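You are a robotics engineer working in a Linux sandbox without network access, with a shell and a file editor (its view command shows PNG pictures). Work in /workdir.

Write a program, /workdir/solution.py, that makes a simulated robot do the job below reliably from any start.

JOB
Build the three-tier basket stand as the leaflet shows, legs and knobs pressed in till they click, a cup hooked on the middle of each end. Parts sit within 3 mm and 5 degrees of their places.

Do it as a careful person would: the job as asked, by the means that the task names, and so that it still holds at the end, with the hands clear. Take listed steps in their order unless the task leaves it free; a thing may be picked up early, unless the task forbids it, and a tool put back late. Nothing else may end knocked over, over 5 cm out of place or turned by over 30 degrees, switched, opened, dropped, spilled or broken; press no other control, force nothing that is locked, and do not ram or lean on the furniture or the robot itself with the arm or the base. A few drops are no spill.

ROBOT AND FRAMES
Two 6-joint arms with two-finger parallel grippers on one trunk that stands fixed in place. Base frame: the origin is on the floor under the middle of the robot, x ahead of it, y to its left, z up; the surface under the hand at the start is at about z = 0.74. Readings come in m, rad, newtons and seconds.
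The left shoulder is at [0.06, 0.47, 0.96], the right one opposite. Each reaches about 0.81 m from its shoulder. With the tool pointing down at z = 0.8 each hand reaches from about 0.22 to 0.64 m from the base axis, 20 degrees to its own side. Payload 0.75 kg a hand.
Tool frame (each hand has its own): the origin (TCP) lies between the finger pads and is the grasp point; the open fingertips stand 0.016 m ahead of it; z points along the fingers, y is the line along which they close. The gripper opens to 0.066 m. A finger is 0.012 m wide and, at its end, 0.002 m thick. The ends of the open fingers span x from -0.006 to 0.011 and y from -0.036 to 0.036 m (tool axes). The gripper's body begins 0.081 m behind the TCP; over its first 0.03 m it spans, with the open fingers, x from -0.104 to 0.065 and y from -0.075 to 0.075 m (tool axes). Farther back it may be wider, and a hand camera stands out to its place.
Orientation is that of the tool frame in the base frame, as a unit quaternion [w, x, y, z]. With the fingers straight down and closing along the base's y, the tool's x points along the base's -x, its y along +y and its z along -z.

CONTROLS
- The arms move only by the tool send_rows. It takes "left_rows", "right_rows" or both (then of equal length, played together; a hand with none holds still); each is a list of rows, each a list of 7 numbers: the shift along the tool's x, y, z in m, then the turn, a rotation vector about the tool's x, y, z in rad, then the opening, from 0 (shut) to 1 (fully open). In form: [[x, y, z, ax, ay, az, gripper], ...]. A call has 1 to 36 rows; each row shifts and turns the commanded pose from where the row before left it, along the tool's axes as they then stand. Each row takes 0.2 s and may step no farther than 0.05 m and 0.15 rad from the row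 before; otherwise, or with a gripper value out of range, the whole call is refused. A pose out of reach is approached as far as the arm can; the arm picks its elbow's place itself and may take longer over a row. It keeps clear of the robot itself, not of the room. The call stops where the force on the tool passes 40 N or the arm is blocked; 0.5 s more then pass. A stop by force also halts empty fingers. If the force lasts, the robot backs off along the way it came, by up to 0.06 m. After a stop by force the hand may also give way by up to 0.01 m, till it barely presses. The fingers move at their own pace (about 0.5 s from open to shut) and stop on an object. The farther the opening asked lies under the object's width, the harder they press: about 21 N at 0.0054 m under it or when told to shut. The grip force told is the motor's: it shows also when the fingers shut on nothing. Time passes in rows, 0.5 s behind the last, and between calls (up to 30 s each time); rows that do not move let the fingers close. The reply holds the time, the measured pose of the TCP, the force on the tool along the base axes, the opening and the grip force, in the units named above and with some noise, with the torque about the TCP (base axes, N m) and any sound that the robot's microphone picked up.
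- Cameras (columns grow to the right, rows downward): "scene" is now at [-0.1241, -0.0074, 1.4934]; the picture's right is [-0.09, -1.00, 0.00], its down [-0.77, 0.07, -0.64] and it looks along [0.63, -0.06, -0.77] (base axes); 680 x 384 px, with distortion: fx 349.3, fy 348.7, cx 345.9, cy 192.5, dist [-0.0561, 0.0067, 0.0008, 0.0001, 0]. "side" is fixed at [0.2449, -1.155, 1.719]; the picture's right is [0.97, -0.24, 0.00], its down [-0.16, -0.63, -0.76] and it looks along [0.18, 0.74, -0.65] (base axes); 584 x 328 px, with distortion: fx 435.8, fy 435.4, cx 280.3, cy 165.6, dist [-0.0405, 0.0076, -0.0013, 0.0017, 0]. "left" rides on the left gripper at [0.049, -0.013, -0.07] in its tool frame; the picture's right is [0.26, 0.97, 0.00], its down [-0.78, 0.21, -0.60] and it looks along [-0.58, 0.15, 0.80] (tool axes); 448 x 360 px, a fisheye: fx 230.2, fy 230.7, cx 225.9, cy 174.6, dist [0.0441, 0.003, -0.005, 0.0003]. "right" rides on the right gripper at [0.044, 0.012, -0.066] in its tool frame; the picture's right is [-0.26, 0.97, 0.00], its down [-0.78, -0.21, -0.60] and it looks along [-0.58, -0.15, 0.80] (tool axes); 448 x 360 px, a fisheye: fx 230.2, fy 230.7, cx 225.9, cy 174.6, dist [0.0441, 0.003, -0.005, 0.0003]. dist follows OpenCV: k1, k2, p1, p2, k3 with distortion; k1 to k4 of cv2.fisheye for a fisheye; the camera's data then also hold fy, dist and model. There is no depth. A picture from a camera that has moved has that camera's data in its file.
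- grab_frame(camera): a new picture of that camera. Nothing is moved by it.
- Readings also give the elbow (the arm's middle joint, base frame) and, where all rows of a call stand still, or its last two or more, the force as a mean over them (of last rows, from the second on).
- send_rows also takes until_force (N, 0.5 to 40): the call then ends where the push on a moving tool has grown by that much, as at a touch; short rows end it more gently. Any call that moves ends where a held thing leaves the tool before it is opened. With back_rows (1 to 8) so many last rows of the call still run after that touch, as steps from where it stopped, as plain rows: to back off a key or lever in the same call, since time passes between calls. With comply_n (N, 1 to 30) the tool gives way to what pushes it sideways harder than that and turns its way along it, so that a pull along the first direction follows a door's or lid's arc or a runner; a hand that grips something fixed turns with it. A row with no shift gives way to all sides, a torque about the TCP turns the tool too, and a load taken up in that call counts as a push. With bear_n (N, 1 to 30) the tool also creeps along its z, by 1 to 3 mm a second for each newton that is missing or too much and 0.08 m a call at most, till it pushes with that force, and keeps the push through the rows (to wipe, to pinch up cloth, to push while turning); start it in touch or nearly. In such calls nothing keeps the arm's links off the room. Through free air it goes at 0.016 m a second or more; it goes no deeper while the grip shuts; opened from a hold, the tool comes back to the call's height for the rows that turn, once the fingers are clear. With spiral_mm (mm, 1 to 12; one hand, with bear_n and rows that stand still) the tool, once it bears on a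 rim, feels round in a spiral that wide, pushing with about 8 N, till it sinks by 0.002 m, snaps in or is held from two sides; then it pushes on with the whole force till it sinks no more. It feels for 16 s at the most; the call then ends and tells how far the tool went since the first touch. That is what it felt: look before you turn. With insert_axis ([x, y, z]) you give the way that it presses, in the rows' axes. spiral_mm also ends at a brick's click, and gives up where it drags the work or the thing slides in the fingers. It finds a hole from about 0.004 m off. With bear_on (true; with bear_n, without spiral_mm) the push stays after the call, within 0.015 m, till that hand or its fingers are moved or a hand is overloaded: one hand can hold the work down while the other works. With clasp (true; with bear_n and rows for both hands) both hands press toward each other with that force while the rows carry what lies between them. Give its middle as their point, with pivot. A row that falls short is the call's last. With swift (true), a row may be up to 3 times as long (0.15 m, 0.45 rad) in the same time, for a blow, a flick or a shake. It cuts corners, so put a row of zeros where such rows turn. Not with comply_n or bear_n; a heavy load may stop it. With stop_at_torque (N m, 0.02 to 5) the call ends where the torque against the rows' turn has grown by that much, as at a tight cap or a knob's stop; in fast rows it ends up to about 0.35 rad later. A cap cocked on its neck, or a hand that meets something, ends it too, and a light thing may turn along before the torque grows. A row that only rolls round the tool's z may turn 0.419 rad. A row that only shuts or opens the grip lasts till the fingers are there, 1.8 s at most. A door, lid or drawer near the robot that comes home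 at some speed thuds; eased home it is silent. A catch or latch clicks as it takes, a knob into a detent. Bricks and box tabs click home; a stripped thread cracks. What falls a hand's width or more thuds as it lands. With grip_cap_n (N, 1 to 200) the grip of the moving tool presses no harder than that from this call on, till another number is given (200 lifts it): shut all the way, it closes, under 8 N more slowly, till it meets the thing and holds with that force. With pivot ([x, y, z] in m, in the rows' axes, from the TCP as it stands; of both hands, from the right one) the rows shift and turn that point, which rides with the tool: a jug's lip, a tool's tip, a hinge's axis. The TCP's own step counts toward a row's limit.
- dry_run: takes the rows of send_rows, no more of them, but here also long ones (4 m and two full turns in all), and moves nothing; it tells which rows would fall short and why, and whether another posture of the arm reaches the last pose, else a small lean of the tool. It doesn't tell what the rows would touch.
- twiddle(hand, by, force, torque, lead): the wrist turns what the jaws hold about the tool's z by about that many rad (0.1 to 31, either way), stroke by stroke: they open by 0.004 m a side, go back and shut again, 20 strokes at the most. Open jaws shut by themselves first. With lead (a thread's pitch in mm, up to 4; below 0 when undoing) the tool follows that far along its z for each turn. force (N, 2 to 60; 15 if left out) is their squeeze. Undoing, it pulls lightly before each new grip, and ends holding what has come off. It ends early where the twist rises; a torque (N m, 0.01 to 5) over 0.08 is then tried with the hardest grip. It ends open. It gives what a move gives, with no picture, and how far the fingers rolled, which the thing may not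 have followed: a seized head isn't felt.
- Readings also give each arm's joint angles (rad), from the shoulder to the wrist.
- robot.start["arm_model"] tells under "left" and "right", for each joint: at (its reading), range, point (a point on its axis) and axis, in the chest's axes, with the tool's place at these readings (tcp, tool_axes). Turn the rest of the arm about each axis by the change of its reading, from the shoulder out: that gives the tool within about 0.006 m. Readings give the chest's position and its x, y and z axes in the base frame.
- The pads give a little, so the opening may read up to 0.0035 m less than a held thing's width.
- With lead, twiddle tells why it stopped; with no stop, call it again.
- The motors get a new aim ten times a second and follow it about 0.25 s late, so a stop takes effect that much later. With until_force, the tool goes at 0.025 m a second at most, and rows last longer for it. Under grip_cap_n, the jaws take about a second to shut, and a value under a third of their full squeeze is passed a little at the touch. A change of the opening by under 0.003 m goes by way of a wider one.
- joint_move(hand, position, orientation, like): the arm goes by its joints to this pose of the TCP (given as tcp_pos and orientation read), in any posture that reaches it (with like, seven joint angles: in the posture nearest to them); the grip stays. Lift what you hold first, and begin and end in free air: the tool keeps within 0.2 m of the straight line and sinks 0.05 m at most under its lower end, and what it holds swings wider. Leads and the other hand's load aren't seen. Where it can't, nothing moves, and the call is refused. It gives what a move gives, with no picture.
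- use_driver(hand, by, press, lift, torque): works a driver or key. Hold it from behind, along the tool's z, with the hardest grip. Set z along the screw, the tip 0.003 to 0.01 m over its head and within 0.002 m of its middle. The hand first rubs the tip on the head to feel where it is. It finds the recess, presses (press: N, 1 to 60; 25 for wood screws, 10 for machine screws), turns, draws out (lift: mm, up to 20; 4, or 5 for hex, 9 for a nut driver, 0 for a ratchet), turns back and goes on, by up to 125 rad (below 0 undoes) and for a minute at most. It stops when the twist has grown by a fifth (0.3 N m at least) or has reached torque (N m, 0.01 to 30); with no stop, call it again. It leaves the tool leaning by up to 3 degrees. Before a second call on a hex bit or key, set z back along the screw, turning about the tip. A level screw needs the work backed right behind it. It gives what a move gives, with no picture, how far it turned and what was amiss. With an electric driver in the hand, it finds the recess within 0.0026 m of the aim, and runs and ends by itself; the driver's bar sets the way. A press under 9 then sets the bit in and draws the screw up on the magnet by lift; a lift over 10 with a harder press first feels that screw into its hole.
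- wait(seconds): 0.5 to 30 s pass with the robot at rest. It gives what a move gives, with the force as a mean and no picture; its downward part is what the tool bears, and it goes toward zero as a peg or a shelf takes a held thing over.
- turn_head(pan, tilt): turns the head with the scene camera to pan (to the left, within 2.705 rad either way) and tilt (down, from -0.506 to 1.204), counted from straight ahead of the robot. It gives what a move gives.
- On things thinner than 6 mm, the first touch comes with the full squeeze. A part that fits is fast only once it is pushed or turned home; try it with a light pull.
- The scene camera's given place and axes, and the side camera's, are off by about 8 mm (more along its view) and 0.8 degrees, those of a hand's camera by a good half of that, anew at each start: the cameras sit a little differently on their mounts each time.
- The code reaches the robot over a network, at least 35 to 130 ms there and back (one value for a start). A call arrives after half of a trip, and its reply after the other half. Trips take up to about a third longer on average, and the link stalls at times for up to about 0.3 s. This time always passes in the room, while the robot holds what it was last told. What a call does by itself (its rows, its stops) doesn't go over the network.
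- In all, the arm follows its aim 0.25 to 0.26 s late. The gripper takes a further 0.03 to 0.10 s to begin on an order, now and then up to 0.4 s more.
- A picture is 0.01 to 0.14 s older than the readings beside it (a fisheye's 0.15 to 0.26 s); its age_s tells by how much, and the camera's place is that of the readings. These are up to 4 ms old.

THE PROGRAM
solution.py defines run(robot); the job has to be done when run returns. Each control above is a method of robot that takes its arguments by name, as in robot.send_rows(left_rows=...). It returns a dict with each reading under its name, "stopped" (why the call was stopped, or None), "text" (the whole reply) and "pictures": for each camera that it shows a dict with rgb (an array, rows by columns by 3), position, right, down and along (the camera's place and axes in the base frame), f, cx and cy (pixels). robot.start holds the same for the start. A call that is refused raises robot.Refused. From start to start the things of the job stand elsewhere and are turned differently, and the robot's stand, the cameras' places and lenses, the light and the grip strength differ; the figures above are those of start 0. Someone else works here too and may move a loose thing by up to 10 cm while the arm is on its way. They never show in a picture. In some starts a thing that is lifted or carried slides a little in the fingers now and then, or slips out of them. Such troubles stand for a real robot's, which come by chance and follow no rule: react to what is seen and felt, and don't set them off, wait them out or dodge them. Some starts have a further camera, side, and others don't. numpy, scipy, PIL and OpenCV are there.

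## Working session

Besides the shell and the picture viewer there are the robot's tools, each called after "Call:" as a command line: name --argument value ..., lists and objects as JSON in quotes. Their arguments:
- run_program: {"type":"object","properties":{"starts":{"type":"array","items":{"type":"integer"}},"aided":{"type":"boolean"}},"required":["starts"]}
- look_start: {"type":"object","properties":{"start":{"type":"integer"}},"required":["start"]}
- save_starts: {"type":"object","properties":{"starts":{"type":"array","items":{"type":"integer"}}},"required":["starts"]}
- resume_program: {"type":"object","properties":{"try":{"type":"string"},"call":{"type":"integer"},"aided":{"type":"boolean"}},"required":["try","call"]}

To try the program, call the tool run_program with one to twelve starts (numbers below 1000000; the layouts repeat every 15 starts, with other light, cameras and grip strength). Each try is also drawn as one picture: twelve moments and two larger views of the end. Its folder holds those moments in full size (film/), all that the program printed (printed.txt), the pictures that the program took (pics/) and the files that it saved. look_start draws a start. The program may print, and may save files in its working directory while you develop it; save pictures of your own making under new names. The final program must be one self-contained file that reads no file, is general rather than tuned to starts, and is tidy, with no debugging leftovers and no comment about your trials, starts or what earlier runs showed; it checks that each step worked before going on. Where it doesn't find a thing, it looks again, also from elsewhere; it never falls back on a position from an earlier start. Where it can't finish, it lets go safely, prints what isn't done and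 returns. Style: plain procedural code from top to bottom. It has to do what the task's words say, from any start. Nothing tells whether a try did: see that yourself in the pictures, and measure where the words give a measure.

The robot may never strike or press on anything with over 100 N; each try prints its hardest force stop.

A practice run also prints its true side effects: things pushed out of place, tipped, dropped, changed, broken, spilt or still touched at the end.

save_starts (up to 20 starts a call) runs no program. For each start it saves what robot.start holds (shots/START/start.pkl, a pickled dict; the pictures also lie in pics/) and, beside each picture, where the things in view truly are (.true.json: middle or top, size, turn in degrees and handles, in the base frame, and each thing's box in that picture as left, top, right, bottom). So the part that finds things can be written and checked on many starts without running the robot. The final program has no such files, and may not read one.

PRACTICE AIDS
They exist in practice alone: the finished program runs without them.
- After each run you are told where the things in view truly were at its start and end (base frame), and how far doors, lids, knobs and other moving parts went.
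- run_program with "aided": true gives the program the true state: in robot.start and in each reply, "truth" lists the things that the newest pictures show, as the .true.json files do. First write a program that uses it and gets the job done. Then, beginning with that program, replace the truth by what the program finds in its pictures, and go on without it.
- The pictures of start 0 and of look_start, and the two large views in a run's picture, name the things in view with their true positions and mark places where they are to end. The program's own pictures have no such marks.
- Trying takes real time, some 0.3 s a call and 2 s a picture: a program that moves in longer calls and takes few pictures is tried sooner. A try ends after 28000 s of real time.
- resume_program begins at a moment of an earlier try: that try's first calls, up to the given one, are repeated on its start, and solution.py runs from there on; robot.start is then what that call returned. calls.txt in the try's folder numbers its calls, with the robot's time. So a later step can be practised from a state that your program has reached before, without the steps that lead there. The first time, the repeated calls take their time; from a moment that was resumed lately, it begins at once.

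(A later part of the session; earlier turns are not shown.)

```bash
cd /workdir; cat devhooks.py build.py full.py exp15.py dry.sh t_dry.py t_mc.py off.py edit.py
```

```text
# ---- dev hooks
import pickle, time, sys, os
np.set_printoptions(linewidth=200, suppress=True, precision=1)
DEV = SimpleNamespace(calls=0, pics=[], truth=None, t=0)
class Tap:
    def __init__(s, r): s.r = r; s.start = r.start; s.Refused = r.Refused
    def __getattr__(s, n):
        f = getattr(s.r, n)
        def g(**k):
            DEV.calls += 1; r = f(**k)
            if r.get('truth'): DEV.truth = r['truth']
            if 't' in r: DEV.t = r['t']
            DEV.reply = r
            if r.get('heard') or r.get('stopped'): print('[%d] %s HEARD %s STOPPED %s'%(DEV.calls,n,r.get('heard'),r.get('stopped')))
            return r
        return g
_snap = snap
def snap(arm):
    p = _snap(arm); p['call'] = DEV.calls; p['truth'] = DEV.truth; DEV.pics.append(dict(p)); return p
STATE = ['arms', 'baskets', 'parts', 'scenery', 'bench']
def checkpoint(name):
    g = globals(); pickle.dump({k: g[k] for k in STATE if k in g}, open(f'ck_{name}.pkl', 'wb')); print('CHECKPOINT', name, 'call', DEV.calls, 't', DEV.t, 'cpu %.0f'%time.process_time())
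def restore(r, path):
    global robot
    robot = r; g = globals()
    for k, v in pickle.load(open(path, 'rb')).items():
        if isinstance(v, dict): g[k].clear(); g[k].update(v)
        elif isinstance(v, list): g[k][:] = v
        else: g[k].__dict__.update(v.__dict__)
def dump():
    for p in DEV.pics: p.pop('tensor',None); p.pop('grain',None)
    pickle.dump(DEV.pics, open('pics.pkl', 'wb')); pickle.dump(DEV.log, open('log.pkl', 'wb')); pickle.dump(DEV.moves, open('moves.pkl', 'wb'))
def truth(name, near=None):
    c = [t for t in DEV.truth if name in t['name']]
    return c if near is None else min(c, key=lambda t: np.linalg.norm(np.subtract(t['centre'][:len(near)], near)))
def mm(v): return np.round(np.asarray(v) * 1000, 1)
def resume(r,path):
    r=Tap(r); DEV.truth=r.start.get('truth'); restore(r,'/workdir/runs/'+path); note(r.start); return r
def rectify(pic,origin,e1,e2,w,h,step=0.0002):
    x,y=np.meshgrid(np.arange(-w,w+1e-9,step),np.arange(h,-h-1e-9,-step))
    P=np.asarray(origin)+x[...,None]*e1+y[...,None]*e2
    im=np.ascontiguousarray(pixels(pic['rgb'],project(pic,app(inv(eye(pic)),P))))
    for k in range(-int(h*100),int(h*100)+1):
        v=int(round((h-k*0.01)/step)); cv2.line(im,(0,v),(8,v),(255,255,0),1); cv2.putText(im,'%.0f'%(np.dot(origin,e2)*1000+k*10),(9,v+4),0,0.35,(255,255,0),1)
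    for k in range(-int(w*100),int(w*100)+1):
        u=int(round((w+k*0.01)/step)); cv2.line(im,(u,0),(u,8),(255,255,0),1)
    return im
def side_view(pic,c,w,h,step=0.0002):
    d=unit((np.asarray(c)-eye(pic)[:3,3])*[1,1,0]); return rectify(pic,c,np.cross(d,EZ),EZ,w,h,step)
def save_row(name,ims):
    H=max(i.shape[0] for i in ims); cv2.imwrite(name,np.hstack([np.pad(i,((0,H-i.shape[0]),(0,3),(0,0))) for i in ims])[...,::-1])
def tpose(t,off=(0,0.002,0)):
    return frame(rot_z(np.radians(t['yaw'])),np.array([*t['centre'][:2],t['foot_top_z'][0]])+off)
def hear():
    h=list(heard); heard.clear(); return h
def tell(t): return '%s %s yaw %.0f tilt %d z %s'%(t['name'][:6],t['centre'],t['yaw'],t['tilt'],t['foot_top_z'])
def draw(p,kind,pose,things=(),size=80,zoom=4,also=None):
    M=inv(eye(p))@pose; c=project(p,app(M,np.mean(BOUNDS[kind],0)))
    im=cv2.resize(cv2.getRectSubPix(p['rgb'],(size,size),tuple(map(float,c))),None,fx=zoom,fy=zoom,interpolation=cv2.INTER_CUBIC)
    for X,col in ((also,(0,255,255)),(pose,(255,0,0))):
        if X is None: continue
        P,D,con=outline(p,kind,X,things)
        for uv in (project(p,app(inv(eye(p))@X,P))-c+size/2)*zoom-0.5: cv2.circle(im,tuple(np.round(uv*16).astype(int)),14,col,-1,cv2.LINE_AA,4)
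    return im
DEV.log=[]; DEV.moves=[]; DEV.sounds=[]
def log(what,*a):
    import copy
    if what in('relocate','load'):
        part,pics,pose,score=a[:4]; old=a[4] if len(a)>4 else part.pose; arm=arms[pics[0]['hand']]; A=true_pose(arm)[:3,:3] if what=='load' else np.eye(3)
        d=np.r_[A.T@(pose-old)[:3,3],A.T@gap(pose@inv(old))[3:]]; txt='%s %.2f %s'%(part.kind,score,mm(d))
        if what=='load' and DEV.truth and truth(part.kind): t=truth(part.kind,middle(part.kind,pose)); txt+=' true %s tilt %d/%d'%(mm(np.subtract(t['centre'],middle(part.kind,pose))),t['tilt'],np.degrees(lean(pose)))
        DEV.log.append(dict(what=what,kind=part.kind,pic={k:v for k,v in pics[0].items() if k not in('tensor','grain')},pose=pose,old=old,score=score,call=DEV.calls))
    elif what=='grip': txt='%.1f %s'%(a[0].opening*1000,mm((inv(a[1])@true_pose(a[0]))[:3,3]))
    elif what=='move':
        arm,path,speed,free=a; DEV.moves.append(dict(call=DEV.calls,hand=arm.name,path=np.array(path),q=arm.q,c=arm.command,speed=speed,free=free,droop=arm.droop,drag=arm.drag,force=arm.force,opening=arm.opening)); return
    elif what=='found': txt=a[0]+' '+' '.join('%.2f%s%s/%d'%(s,'' if possible(a[0],M) else 'x',mm(M[:3,3]).round(),np.degrees(lean(M))) for s,M in sorted(a[1],key=lambda f:-f[0])[:(10 if len([p for p in parts if p.pose is None])>2 else 4)])
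    elif what in('lineup','advance','stir'):
        arm,d=a; out=unit((true_pose(arm)[:3,3]-arm.shoulder)*[1,1,0]); A=np.array([out,np.cross(EZ,out),EZ]); txt='%s F%s'%(mm(A@d),(A@arm.force).round())
    elif what=='close': txt='None' if a[1] is None else '%s %s'%(mm(gap(inv(a[0].pose)@levelled(a[1]))),a[1].count)
    elif what=='hung':
        pics,b,H,pose,score=a; txt='%d %.2f %s'%(len(pics),score,mm(gap(inv(H)@pose)))
        if DEV.truth and truth('green') and truth('cup'): txt+=' true %s'%mm(gap(inv(tpose(truth('cup',H[:3,3]),(0,0,0)))@tpose(truth('green')[0],(0,0,0))))[:3]
    elif what=='relay': txt='%s by %s cost %.2f tilt %.1f to %s lean %.1f'%(a[0].name,a[1].arm.name,a[1].cost,np.pi-lean(a[1].grasp.pose),mm(a[2][:3,3]),lean(a[2]))
    elif what=='plan':
        part,p=a; txt='%s at %s '%(part.name,mm(part.pose[:3,3]))+('NONE' if p is None else '%s cost %.2f tilt %.1f'%(p.arm.name,p.cost,np.pi-lean(p.grasp.pose)))
    elif what in('enter','press'):
        arm,place=a; txt='%s F%s %s'%(mm(app(true_pose(arm),arm.in_hand[:3,3])-place[:3,3]),arm.force,heard)
    elif what=='done':
        arm,part=a; txt=part.name; checkpoint('%s%d'%(part.kind,sum(p.fitted and p.kind==part.kind for p in parts)))
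    elif what=='held': txt='None' if a[1] is None else '%s %s'%(mm(gap(inv(a[0])@eye(a[1].picture)@a[1].pose)),a[1].count)
    elif what=='ease': txt='%s %s %.2f'%(a[0].kind,mm(a[0].pose[:3,3]),a[1])
    else: txt=' '.join(map(str,a))
    print('[%d] %s %s'%(DEV.calls,what,txt))
def loadpic(path):
    import json
    d=json.load(open(path[:-4]+'.json')); p=dict(d); p['rgb']=cv2.imread(path)[...,::-1].copy(); h=path[:-4].split('_')[-1]; p['file']=path
    if h in arms: p.update(hand=h,q=ik(arms[h],camera_frame(p)@inv(arms[h].stated_mount)))
    return p
_print=print
DEV.lines=[]
def print(*a,**k):
    t=' '.join(map(str,a)); DEV.lines.append(t); __name__=='lib' or open('dev.txt','a').write(t+'\n')
    if __name__!='lib' and t.startswith(('Again','Stopped','Done: find','Done: mak')): checkpoint('c%d'%DEV.calls); t='%d %s'%(DEV.calls,t)
    if not t.startswith(('[','CHECK','Done')) and not ' Done' in t or __name__=='lib': _print(t[:200])
_run=run
def go_on(r,first):
    g=globals(); g['begin']=lambda r:None; del STEPS[:first]; _run(r)
def run(r):
    try: test(r)
    except (GiveUp,Setback) as e: print('FAILED',repr(e),'call',DEV.calls)
    finally: dump(); print('end call',DEV.calls,'t',DEV.t,'cpu %.0f'%time.process_time(),'MB',__import__('resource').getrusage(0).ru_maxrss//1024)
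import sys,glob
parts=[open(f).read().rstrip('\n')+'\n' for f in sorted(glob.glob('/workdir/src/*.py'))]
dev=open('/workdir/devhooks.py').read()
open('/workdir/lib.py','w').write('\n\n'.join(parts+[dev]))
if len(sys.argv)>1: parts+=[dev,open(sys.argv[1]).read()]
open('/workdir/solution.py','w').write('\n\n'.join(parts))
def test(r):
    r=Tap(r); DEV.truth=r.start.get('truth'); _run(r)
def test(r):
    import glob
    t=[t for t in r.start['truth'] if 'yellow' in t['name'] or 'green' in t['name']]
    s,c={565:(16,565),529:(22,529),564:(21,564),577:(15,577)}[min((565,529,564,577),key=lambda c:abs(float([l for l in open('/workdir/runs/032_start%d/calls.txt'%{565:16,529:22,564:21,577:15}[c]) if l.split()[0]==str(c)][0].split()[1])-r.start['t']))]
    r=resume(r,'032_start%d/ck_c%d.pkl'%(s,c))
    g=baskets['green']; cup=[p for p in parts if p.kind=='cup' and not p.fitted and p.pose[2,3]>.9][0]
    end=min((-1,1),key=lambda e:apart(hanger(g,e),cup.pose)); place=hanger(g,end)
    for k in range(3):
        off=(inv(place)@cup.pose)[1,3]; want=(0,0.003,0)[k]
        hold=serving([h for h in holds(cup) if abs(h.grasp.pose[1,1])>.9],cup,cup.pose,obstacles(cup))[0]; arm=hold.arm
        park(other(arm)); set_grip(arm,hold.grasp.opening)
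        grip(cup,hold,cup.pose,(want-off)*place[:3,1]); let_go(arm,cup.pose)
        cup.pose=see_hung(arm,cup,g,end)
        print(arm.name,'tilt %.1f'%(np.pi-lean(hold.grasp.pose)),'from %.1f want %.1f got'%(off*1000,want*1000),None if cup.pose is None else mm((inv(place)@cup.pose)[:3,3]),tell(truth('green')[0]),tell(truth('cup',place[:3,3])))
python3 t_dry.py 9 0 1 2 3 4 5 6 > tmp/s1.txt 2>&1 & python3 t_dry.py 7 8 10 11 12 13 14 > tmp/s2.txt 2>&1; wait; cat tmp/s1.txt tmp/s2.txt | grep -v '^ *$' | awk '!s[$0]++' | cut -c1-320 | tail -50
# dry planning of the whole job, no robot
import sys,time
from off import *
L=lib
def follow(arm,path,speed=0,free=True): arm.q=np.array(path[-1])
def set_grip(arm,o): arm.opening=o if o else getattr(arm,'want',0)
def look(arm,point,**k):
    for M in views(arm,point,**k):
        if reach(arm,M): return True
    raise Setback('no view')
def sight(arm,b,guess,point=None):
    look(arm,middle('basket',guess) if point is None else point); return SimpleNamespace(picture=dict(eye=np.eye(4)),pose=guess,cov=np.eye(6)*1e-8,count=[99,1,9])
_grip=L.grip
def grip(part,hold,planned): hold.arm.want=hold.grasp.width; _grip(part,hold,planned)
def press(*a): heard.add('snap')
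flip=[0]
def see_hung(cup,b,end):
    point=app(b.pose,[end*.08,0,RIM]); arm=min(arms.values(),key=lambda a:np.linalg.norm(true_pose(a)[:3,3]-point))
    look(arm,point,square_to=.5*b.pose[:3,1],flattest=.75); flip[0]^=1; return .003*flip[0]
out=[]
def log(w,*a):
    if w=='plan': out.append('%s:%s'%(a[0].kind[0],'-' if a[1] is None else '%s%.1f/%.1f'%(a[1].arm.name[0].upper(),a[1].cost,np.pi-lean(a[1].grasp.pose))))
    if w=='relay': out.append('>%s%.1f%s'%(a[1].arm.name[0].upper(),a[1].cost,(a[2][:3,3]*100).round().astype(int)))
for k,v in dict(learn_play=lambda *a:None,follow=follow,set_grip=set_grip,sight=sight,grip=grip,press=press,see_hung=see_hung,log=log,snap=lambda a:None,relocate=lambda *a:True,check_load=lambda a:None,relax=lambda a:None,see_basket=lambda *a:None,print=lambda t:t.startswith('Done') or out.append('\n   '+t+'\n')).items(): setattr(L,k,v)
L.begin=lambda r:None; del STEPS[0]
def nofind(*a): raise GiveUp('find_basket')
L.find_basket=nofind
def search(*a):
    for p in parts:
        if p.pose is None: p.pose=p.last
L.search=search
def dry(n,change=None):
    restore(None,folder(n)+'/ck_parts.pkl'); out.clear(); t=time.time()
    for a in arms.values(): a.held=None
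    baskets['pink'].fitted=True
    if change: change()
    L._run(SimpleNamespace(Refused=OSError)); print(n,'%.0fs'%(time.time()-t),' '.join(out),flush=True)
if __name__=='__main__':
    for n in map(int,sys.argv[1:]): dry(n)
from t_dry import *
import t_dry
kind=sys.argv[1]; rng=np.random.default_rng(int(sys.argv[2])); bad=[]
def trial(s,k):
    restore(None,'runs/032_start%d/ck_%s.pkl'%(s,{'knob':'basket3','cup':'knob4','leg':'basket2'}[kind])); out.clear()
    for a in arms.values(): a.held=None; a.q=readings(a,frame(pointing(a.side*0.3,0),[0.33,-a.side*0.45,1.05]))
    part=rng.choice([p for p in parts if p.kind==kind and not p.fitted]); old=part.pose; room=obstacles(part)
    while True:
        xy=old[:2,3]+rng.uniform(.03,.1)*rot_z(rng.uniform(0,7))[:2,0]
        R=rot_z(rng.uniform(0,7))@(np.eye(3) if kind=='cup' and len(sys.argv)<5 else FALLEN[kind][rng.integers(4) if kind=='cup' else 0])
        pose=resting(kind,R,xy,ground(xy)); own=placed(BALLS[kind],pose)
        if bench.table[map_cell(xy)] and xy[0]>.26 and floor_under(xy)==ground(xy) and (np.linalg.norm(own[:,None,:3]-room[:,:3],axis=2)-own[:,None,3]-room[:,3]).min()>0.001: break
    part.pose=pose; b=baskets['yellow' if kind=='leg' else 'green']
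    goal=min([hanger(b,e) for e in(-1,1)] if kind=='cup' else [seat(b,c) for c in range(4)],key=lambda g:apart(g,old)); t=time.time()
    try: fetch(part,goal); res='ok'
    except (GiveUp,Setback) as e:
        res='FAIL '+str(e)[:25]+' takings %d'%len(serving(holds(part),part,pose,room)); bad.append((s,pose,[p is part for p in parts].index(True)))
    near=(np.linalg.norm(own[:,None,:3]-room[:,:3],axis=2)-own[:,None,3]-room[:,3]).min()
    if res!='ok' or time.time()-t>30: print(s,mm(xy).round(),'yaw %.1f gap %.0f'%(heading(R[:,2]),near*1000),res,' '.join(out),'%.0fs'%(time.time()-t),flush=True)
n=int(sys.argv[3])
for k in range(n): trial([15,16,18,19,20,21,22,23,24,25][k%10],k)
print('failed',len(bad),'of',n); pickle.dump(bad,open('tmp/bad_%s%s.pkl'%(kind,sys.argv[2]),'wb'))
import lib,pickle,glob,json
from lib import *
del print
def folder(n): return sorted(glob.glob(f'/workdir/runs/02[234]_start{n}'))[0]
def load(n):
    f=folder(n); restore(None,f+'/ck_cal.pkl'); return pickle.load(open(f+'/pics.pkl','rb'))
def alltruth(pics):
    T={}
    for p in pics:
        for t in p['truth'] or []: T[(t['name'],tuple(t['centre']))]=t
    return list(T.values())
def grid(name,ims,cols):
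    H=max(i.shape[0] for i in ims);W=max(i.shape[1] for i in ims)
    ims=[np.pad(i,((0,H-i.shape[0]),(0,W-i.shape[1]),(0,0))) for i in ims]
    while len(ims)%cols: ims.append(ims[0]*0)
    cv2.imwrite(name,np.vstack([np.hstack(ims[i:i+cols]) for i in range(0,len(ims),cols)])[...,::-1])
def best_views(pics,kind,pose,things,count=6):
    c=app(pose,np.mean(BOUNDS[kind],0))
    return sorted([p for p in pics if in_sight(p,c[None],things)[0]],key=lambda p:np.linalg.norm(eye(p)[:3,3]-c))[:count]
def aligned_truth(pics):
    T=alltruth(pics); a=np.array([b.pose[:2,3] for c,b in baskets.items() if c!='pink']); b=np.array([[t for t in T if c in t['name']][0]['centre'][:2] for c in baskets if c!='pink'])
    W=frame(rot_z(heading(a[1]-a[0])-heading(b[1]-b[0]))); W[:2,3]=a.mean(0)-app(W,np.r_[b.mean(0),0])[:2]; W[2,3]=baskets['pink'].pose[2,3]-0.749
    out=[]
    for t in T:
        k=[k for k in SHAPES if k in t['name']]
        if k: out.append((k[0],app(W,t['centre']),t))
    return out
def sub(f,a,b):
    s=open(f).read(); assert s.count(a)==1,(f,a,s.count(a)); open(f,'w').write(s.replace(a,b))
def between(f,a,b,new):
    s=open(f).read(); i=s.index(a); j=s.index(b,i) if b else len(s); open(f,'w').write(s[:i]+new+s[j:])
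```

```bash
cd /workdir; python3 build.py full.py; time bash dry.sh
```

```text
9 30s l:R0.6/0.2 l:R1.7/0.8 l:R0.3/0.4 l:L3.2/0.9 b:- >L0.4[31  0 88] l:R0.3/0.4 l:- >L2.3[41 -8 75] l:R0.6/0.7 l:R0.2/0.4 l:L0.8/0.7 b:R0.3/0.0 k:R2.1/0.8 k:R1.5/0.8 k:R0.7/0.4 k:R1.7/0.8 c:R1.6/0.7 c:R1.2/0.6
0 30s >R1.2[35  8 75] l:R0.5/0.2 l:R1.5/0.7 l:R0.3/0.3 l:L1.2/0.4 b:L2.1/0.6 l:L0.8/0.7 l:R0.2/0.5 l:L0.1/0.5 l:R0.2/0.4 b:R0.3/0.0 k:R1.4/0.8 k:L1.3/0.8 k:R0.6/0.4 k:R0.5/0.4 c:R0.6/0.0 c:- >L0.7[54 34 74] c:L1.1/0.8
1 29s l:R0.4/0.4 l:R1.5/0.8 l:R0.5/0.2 l:L1.3/0.3 b:R1.0/0.4 l:L0.9/0.7 l:R0.2/0.5 l:L0.1/0.5 l:R0.2/0.4 b:R0.4/0.0 k:L1.9/0.8 k:R1.8/0.6 k:R1.3/0.4 k:R2.0/0.5 c:- >L0.7[54 34 74] c:L1.1/0.8 c:R0.6/0.0
2 25s l:R0.5/0.2 l:R1.7/0.8 l:R0.3/0.3 l:L1.6/0.4 b:R0.6/0.4 l:R0.2/0.5 l:L0.9/0.8 l:R0.2/0.4 l:L0.1/0.5 b:R0.3/0.0 k:L1.4/0.9 k:R1.7/0.8 k:R1.3/0.8 k:R1.0/0.0 c:L1.8/0.8 c:R1.5/0.4
3 31s >R1.8[ 35 -19  75] l:R0.4/0.5 l:L1.6/0.7 l:R0.5/0.2 l:L0.7/0.3 b:L0.9/0.4 l:L0.5/0.6 l:R0.3/0.4 l:L0.2/0.5 l:R0.2/0.4 b:R0.3/0.2 k:L1.4/0.7 k:R0.8/0.4 k:L1.2/0.4 k:R0.5/0.4 c:- >L0.8[56 39 74] c:L0.9/0.4 c:R0.8/0.2
4 29s l:R0.4/0.3 l:R0.3/0.5 l:R0.5/0.2 l:L1.2/0.4 b:R0.5/0.4 l:L1.1/0.8 l:R0.3/0.5 l:L0.2/0.5 l:R0.3/0.3 b:R0.2/0.0 k:L1.3/0.8 k:R0.5/0.2 k:R0.6/0.2 k:R1.4/0.7 c:- >L0.4[52 29 74] c:L1.1/0.8 c:R0.6/0.0
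5 29s l:R0.8/0.3 l:L0.8/0.5 l:R0.3/0.4 l:L0.5/0.2 b:L0.7/0.0 l:L0.2/0.5 l:R0.2/0.5 l:L0.2/0.4 l:R0.2/0.4 b:R0.6/0.4 k:L1.2/0.8 k:R1.2/0.8 k:L0.7/0.4 k:R0.7/0.4 c:- >L0.9[56 43 74] c:L0.5/0.4 c:R0.9/0.4
6 28s l:R0.4/0.4 l:L1.0/0.3 l:R0.4/0.2 l:L0.5/0.2 b:L0.6/0.4 l:L0.3/0.5 l:R0.3/0.5 l:L0.2/0.4 l:R0.3/0.4 b:R0.4/0.0 k:R0.6/0.3 k:L0.8/0.5 k:R0.6/0.0 k:L1.6/0.9 c:R0.6/0.0 c:L0.7/0.4
7 28s l:R0.6/0.5 l:L0.9/0.5 l:R0.5/0.2 l:L0.5/0.2 b:L0.5/0.4 l:R0.2/0.5 l:L0.5/0.5 l:R0.2/0.4 l:L0.2/0.4 b:R0.6/0.4 k:L1.6/0.8 k:R2.6/0.7 k:L0.7/0.4 k:R0.6/0.4 c:L0.8/0.4 c:R0.7/0.2
8 27s l:R0.4/0.3 l:R0.3/0.5 l:R0.5/0.2 l:L1.4/0.4 b:R1.0/0.4 l:L1.2/0.8 l:R0.3/0.5 l:L0.2/0.5 l:R0.3/0.3 b:R0.2/0.0 k:L1.5/0.8 k:R2.0/0.7 k:R1.6/0.8 k:R0.7/0.1 c:L1.2/0.8 c:R0.5/0.0
10 32s l:R0.4/0.4 l:R1.7/0.8 l:R0.5/0.2 l:L1.4/0.3 b:L1.3/0.6 l:L1.1/0.7 l:R0.3/0.5 l:L0.1/0.5 l:R0.2/0.4 b:R0.3/0.0 k:L1.3/0.8 k:R1.2/0.8 k:R0.6/0.5 k:R0.9/0.1 c:- >L0.2[46 21 75] c:L1.1/0.8 c:- >R1.1[ 50 -42  75] c:R0.5/0.2
11 27s l:R0.5/0.2 l:R1.5/0.8 l:R0.3/0.3 l:L1.4/0.3 b:R0.9/0.4 l:R0.2/0.5 l:L1.3/0.8 l:R0.2/0.4 l:L0.2/0.5 b:R0.3/0.2 k:L1.3/0.8 k:R0.5/0.3 k:R0.7/0.4 k:R0.6/0.3 c:L1.9/0.7 c:R0.7/0.0
12 26s l:R0.4/0.4 l:R1.5/0.8 l:R0.5/0.2 l:L1.2/0.3 b:R0.9/0.4 l:L0.9/0.7 l:R0.3/0.5 l:L0.1/0.5 l:R0.2/0.4 b:R0.3/0.0 k:R2.7/0.9 k:R1.3/0.8 k:R1.3/0.8 k:R1.2/0.6 c:L1.1/0.8 c:R0.9/0.2
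13 28s l:R0.4/0.4 l:L0.8/0.3 l:R0.4/0.2 l:L0.5/0.2 b:L0.6/0.4 l:L0.5/0.4 l:R0.3/0.5 l:L0.2/0.4 l:R0.3/0.4 b:R0.3/0.2 k:L1.3/0.8 k:R0.9/0.3 k:R0.7/0.4 k:R0.8/0.2 c:L1.5/0.6 c:R1.6/0.2
14 32s >R0.8[ 56 -55  74] l:R0.4/0.4 l:R1.5/0.8 l:R0.5/0.2 l:L1.3/0.4 b:L1.2/0.6 l:L0.9/0.7 l:R0.3/0.5 l:L0.1/0.5 l:R0.2/0.4 b:R0.3/0.0 k:R0.6/0.3 k:L1.3/0.8 k:R0.7/0.0 k:R0.6/0.4 c:R0.6/0.4 c:L1.9/0.7
real	3m51.745s
user	7m8.849s
sys	0m0.204s
```

```bash
cd /workdir; python3 build.py full.py; mkdir -p old/v034; cp -r src devhooks.py old/v034/
```

```text
(no output)
```

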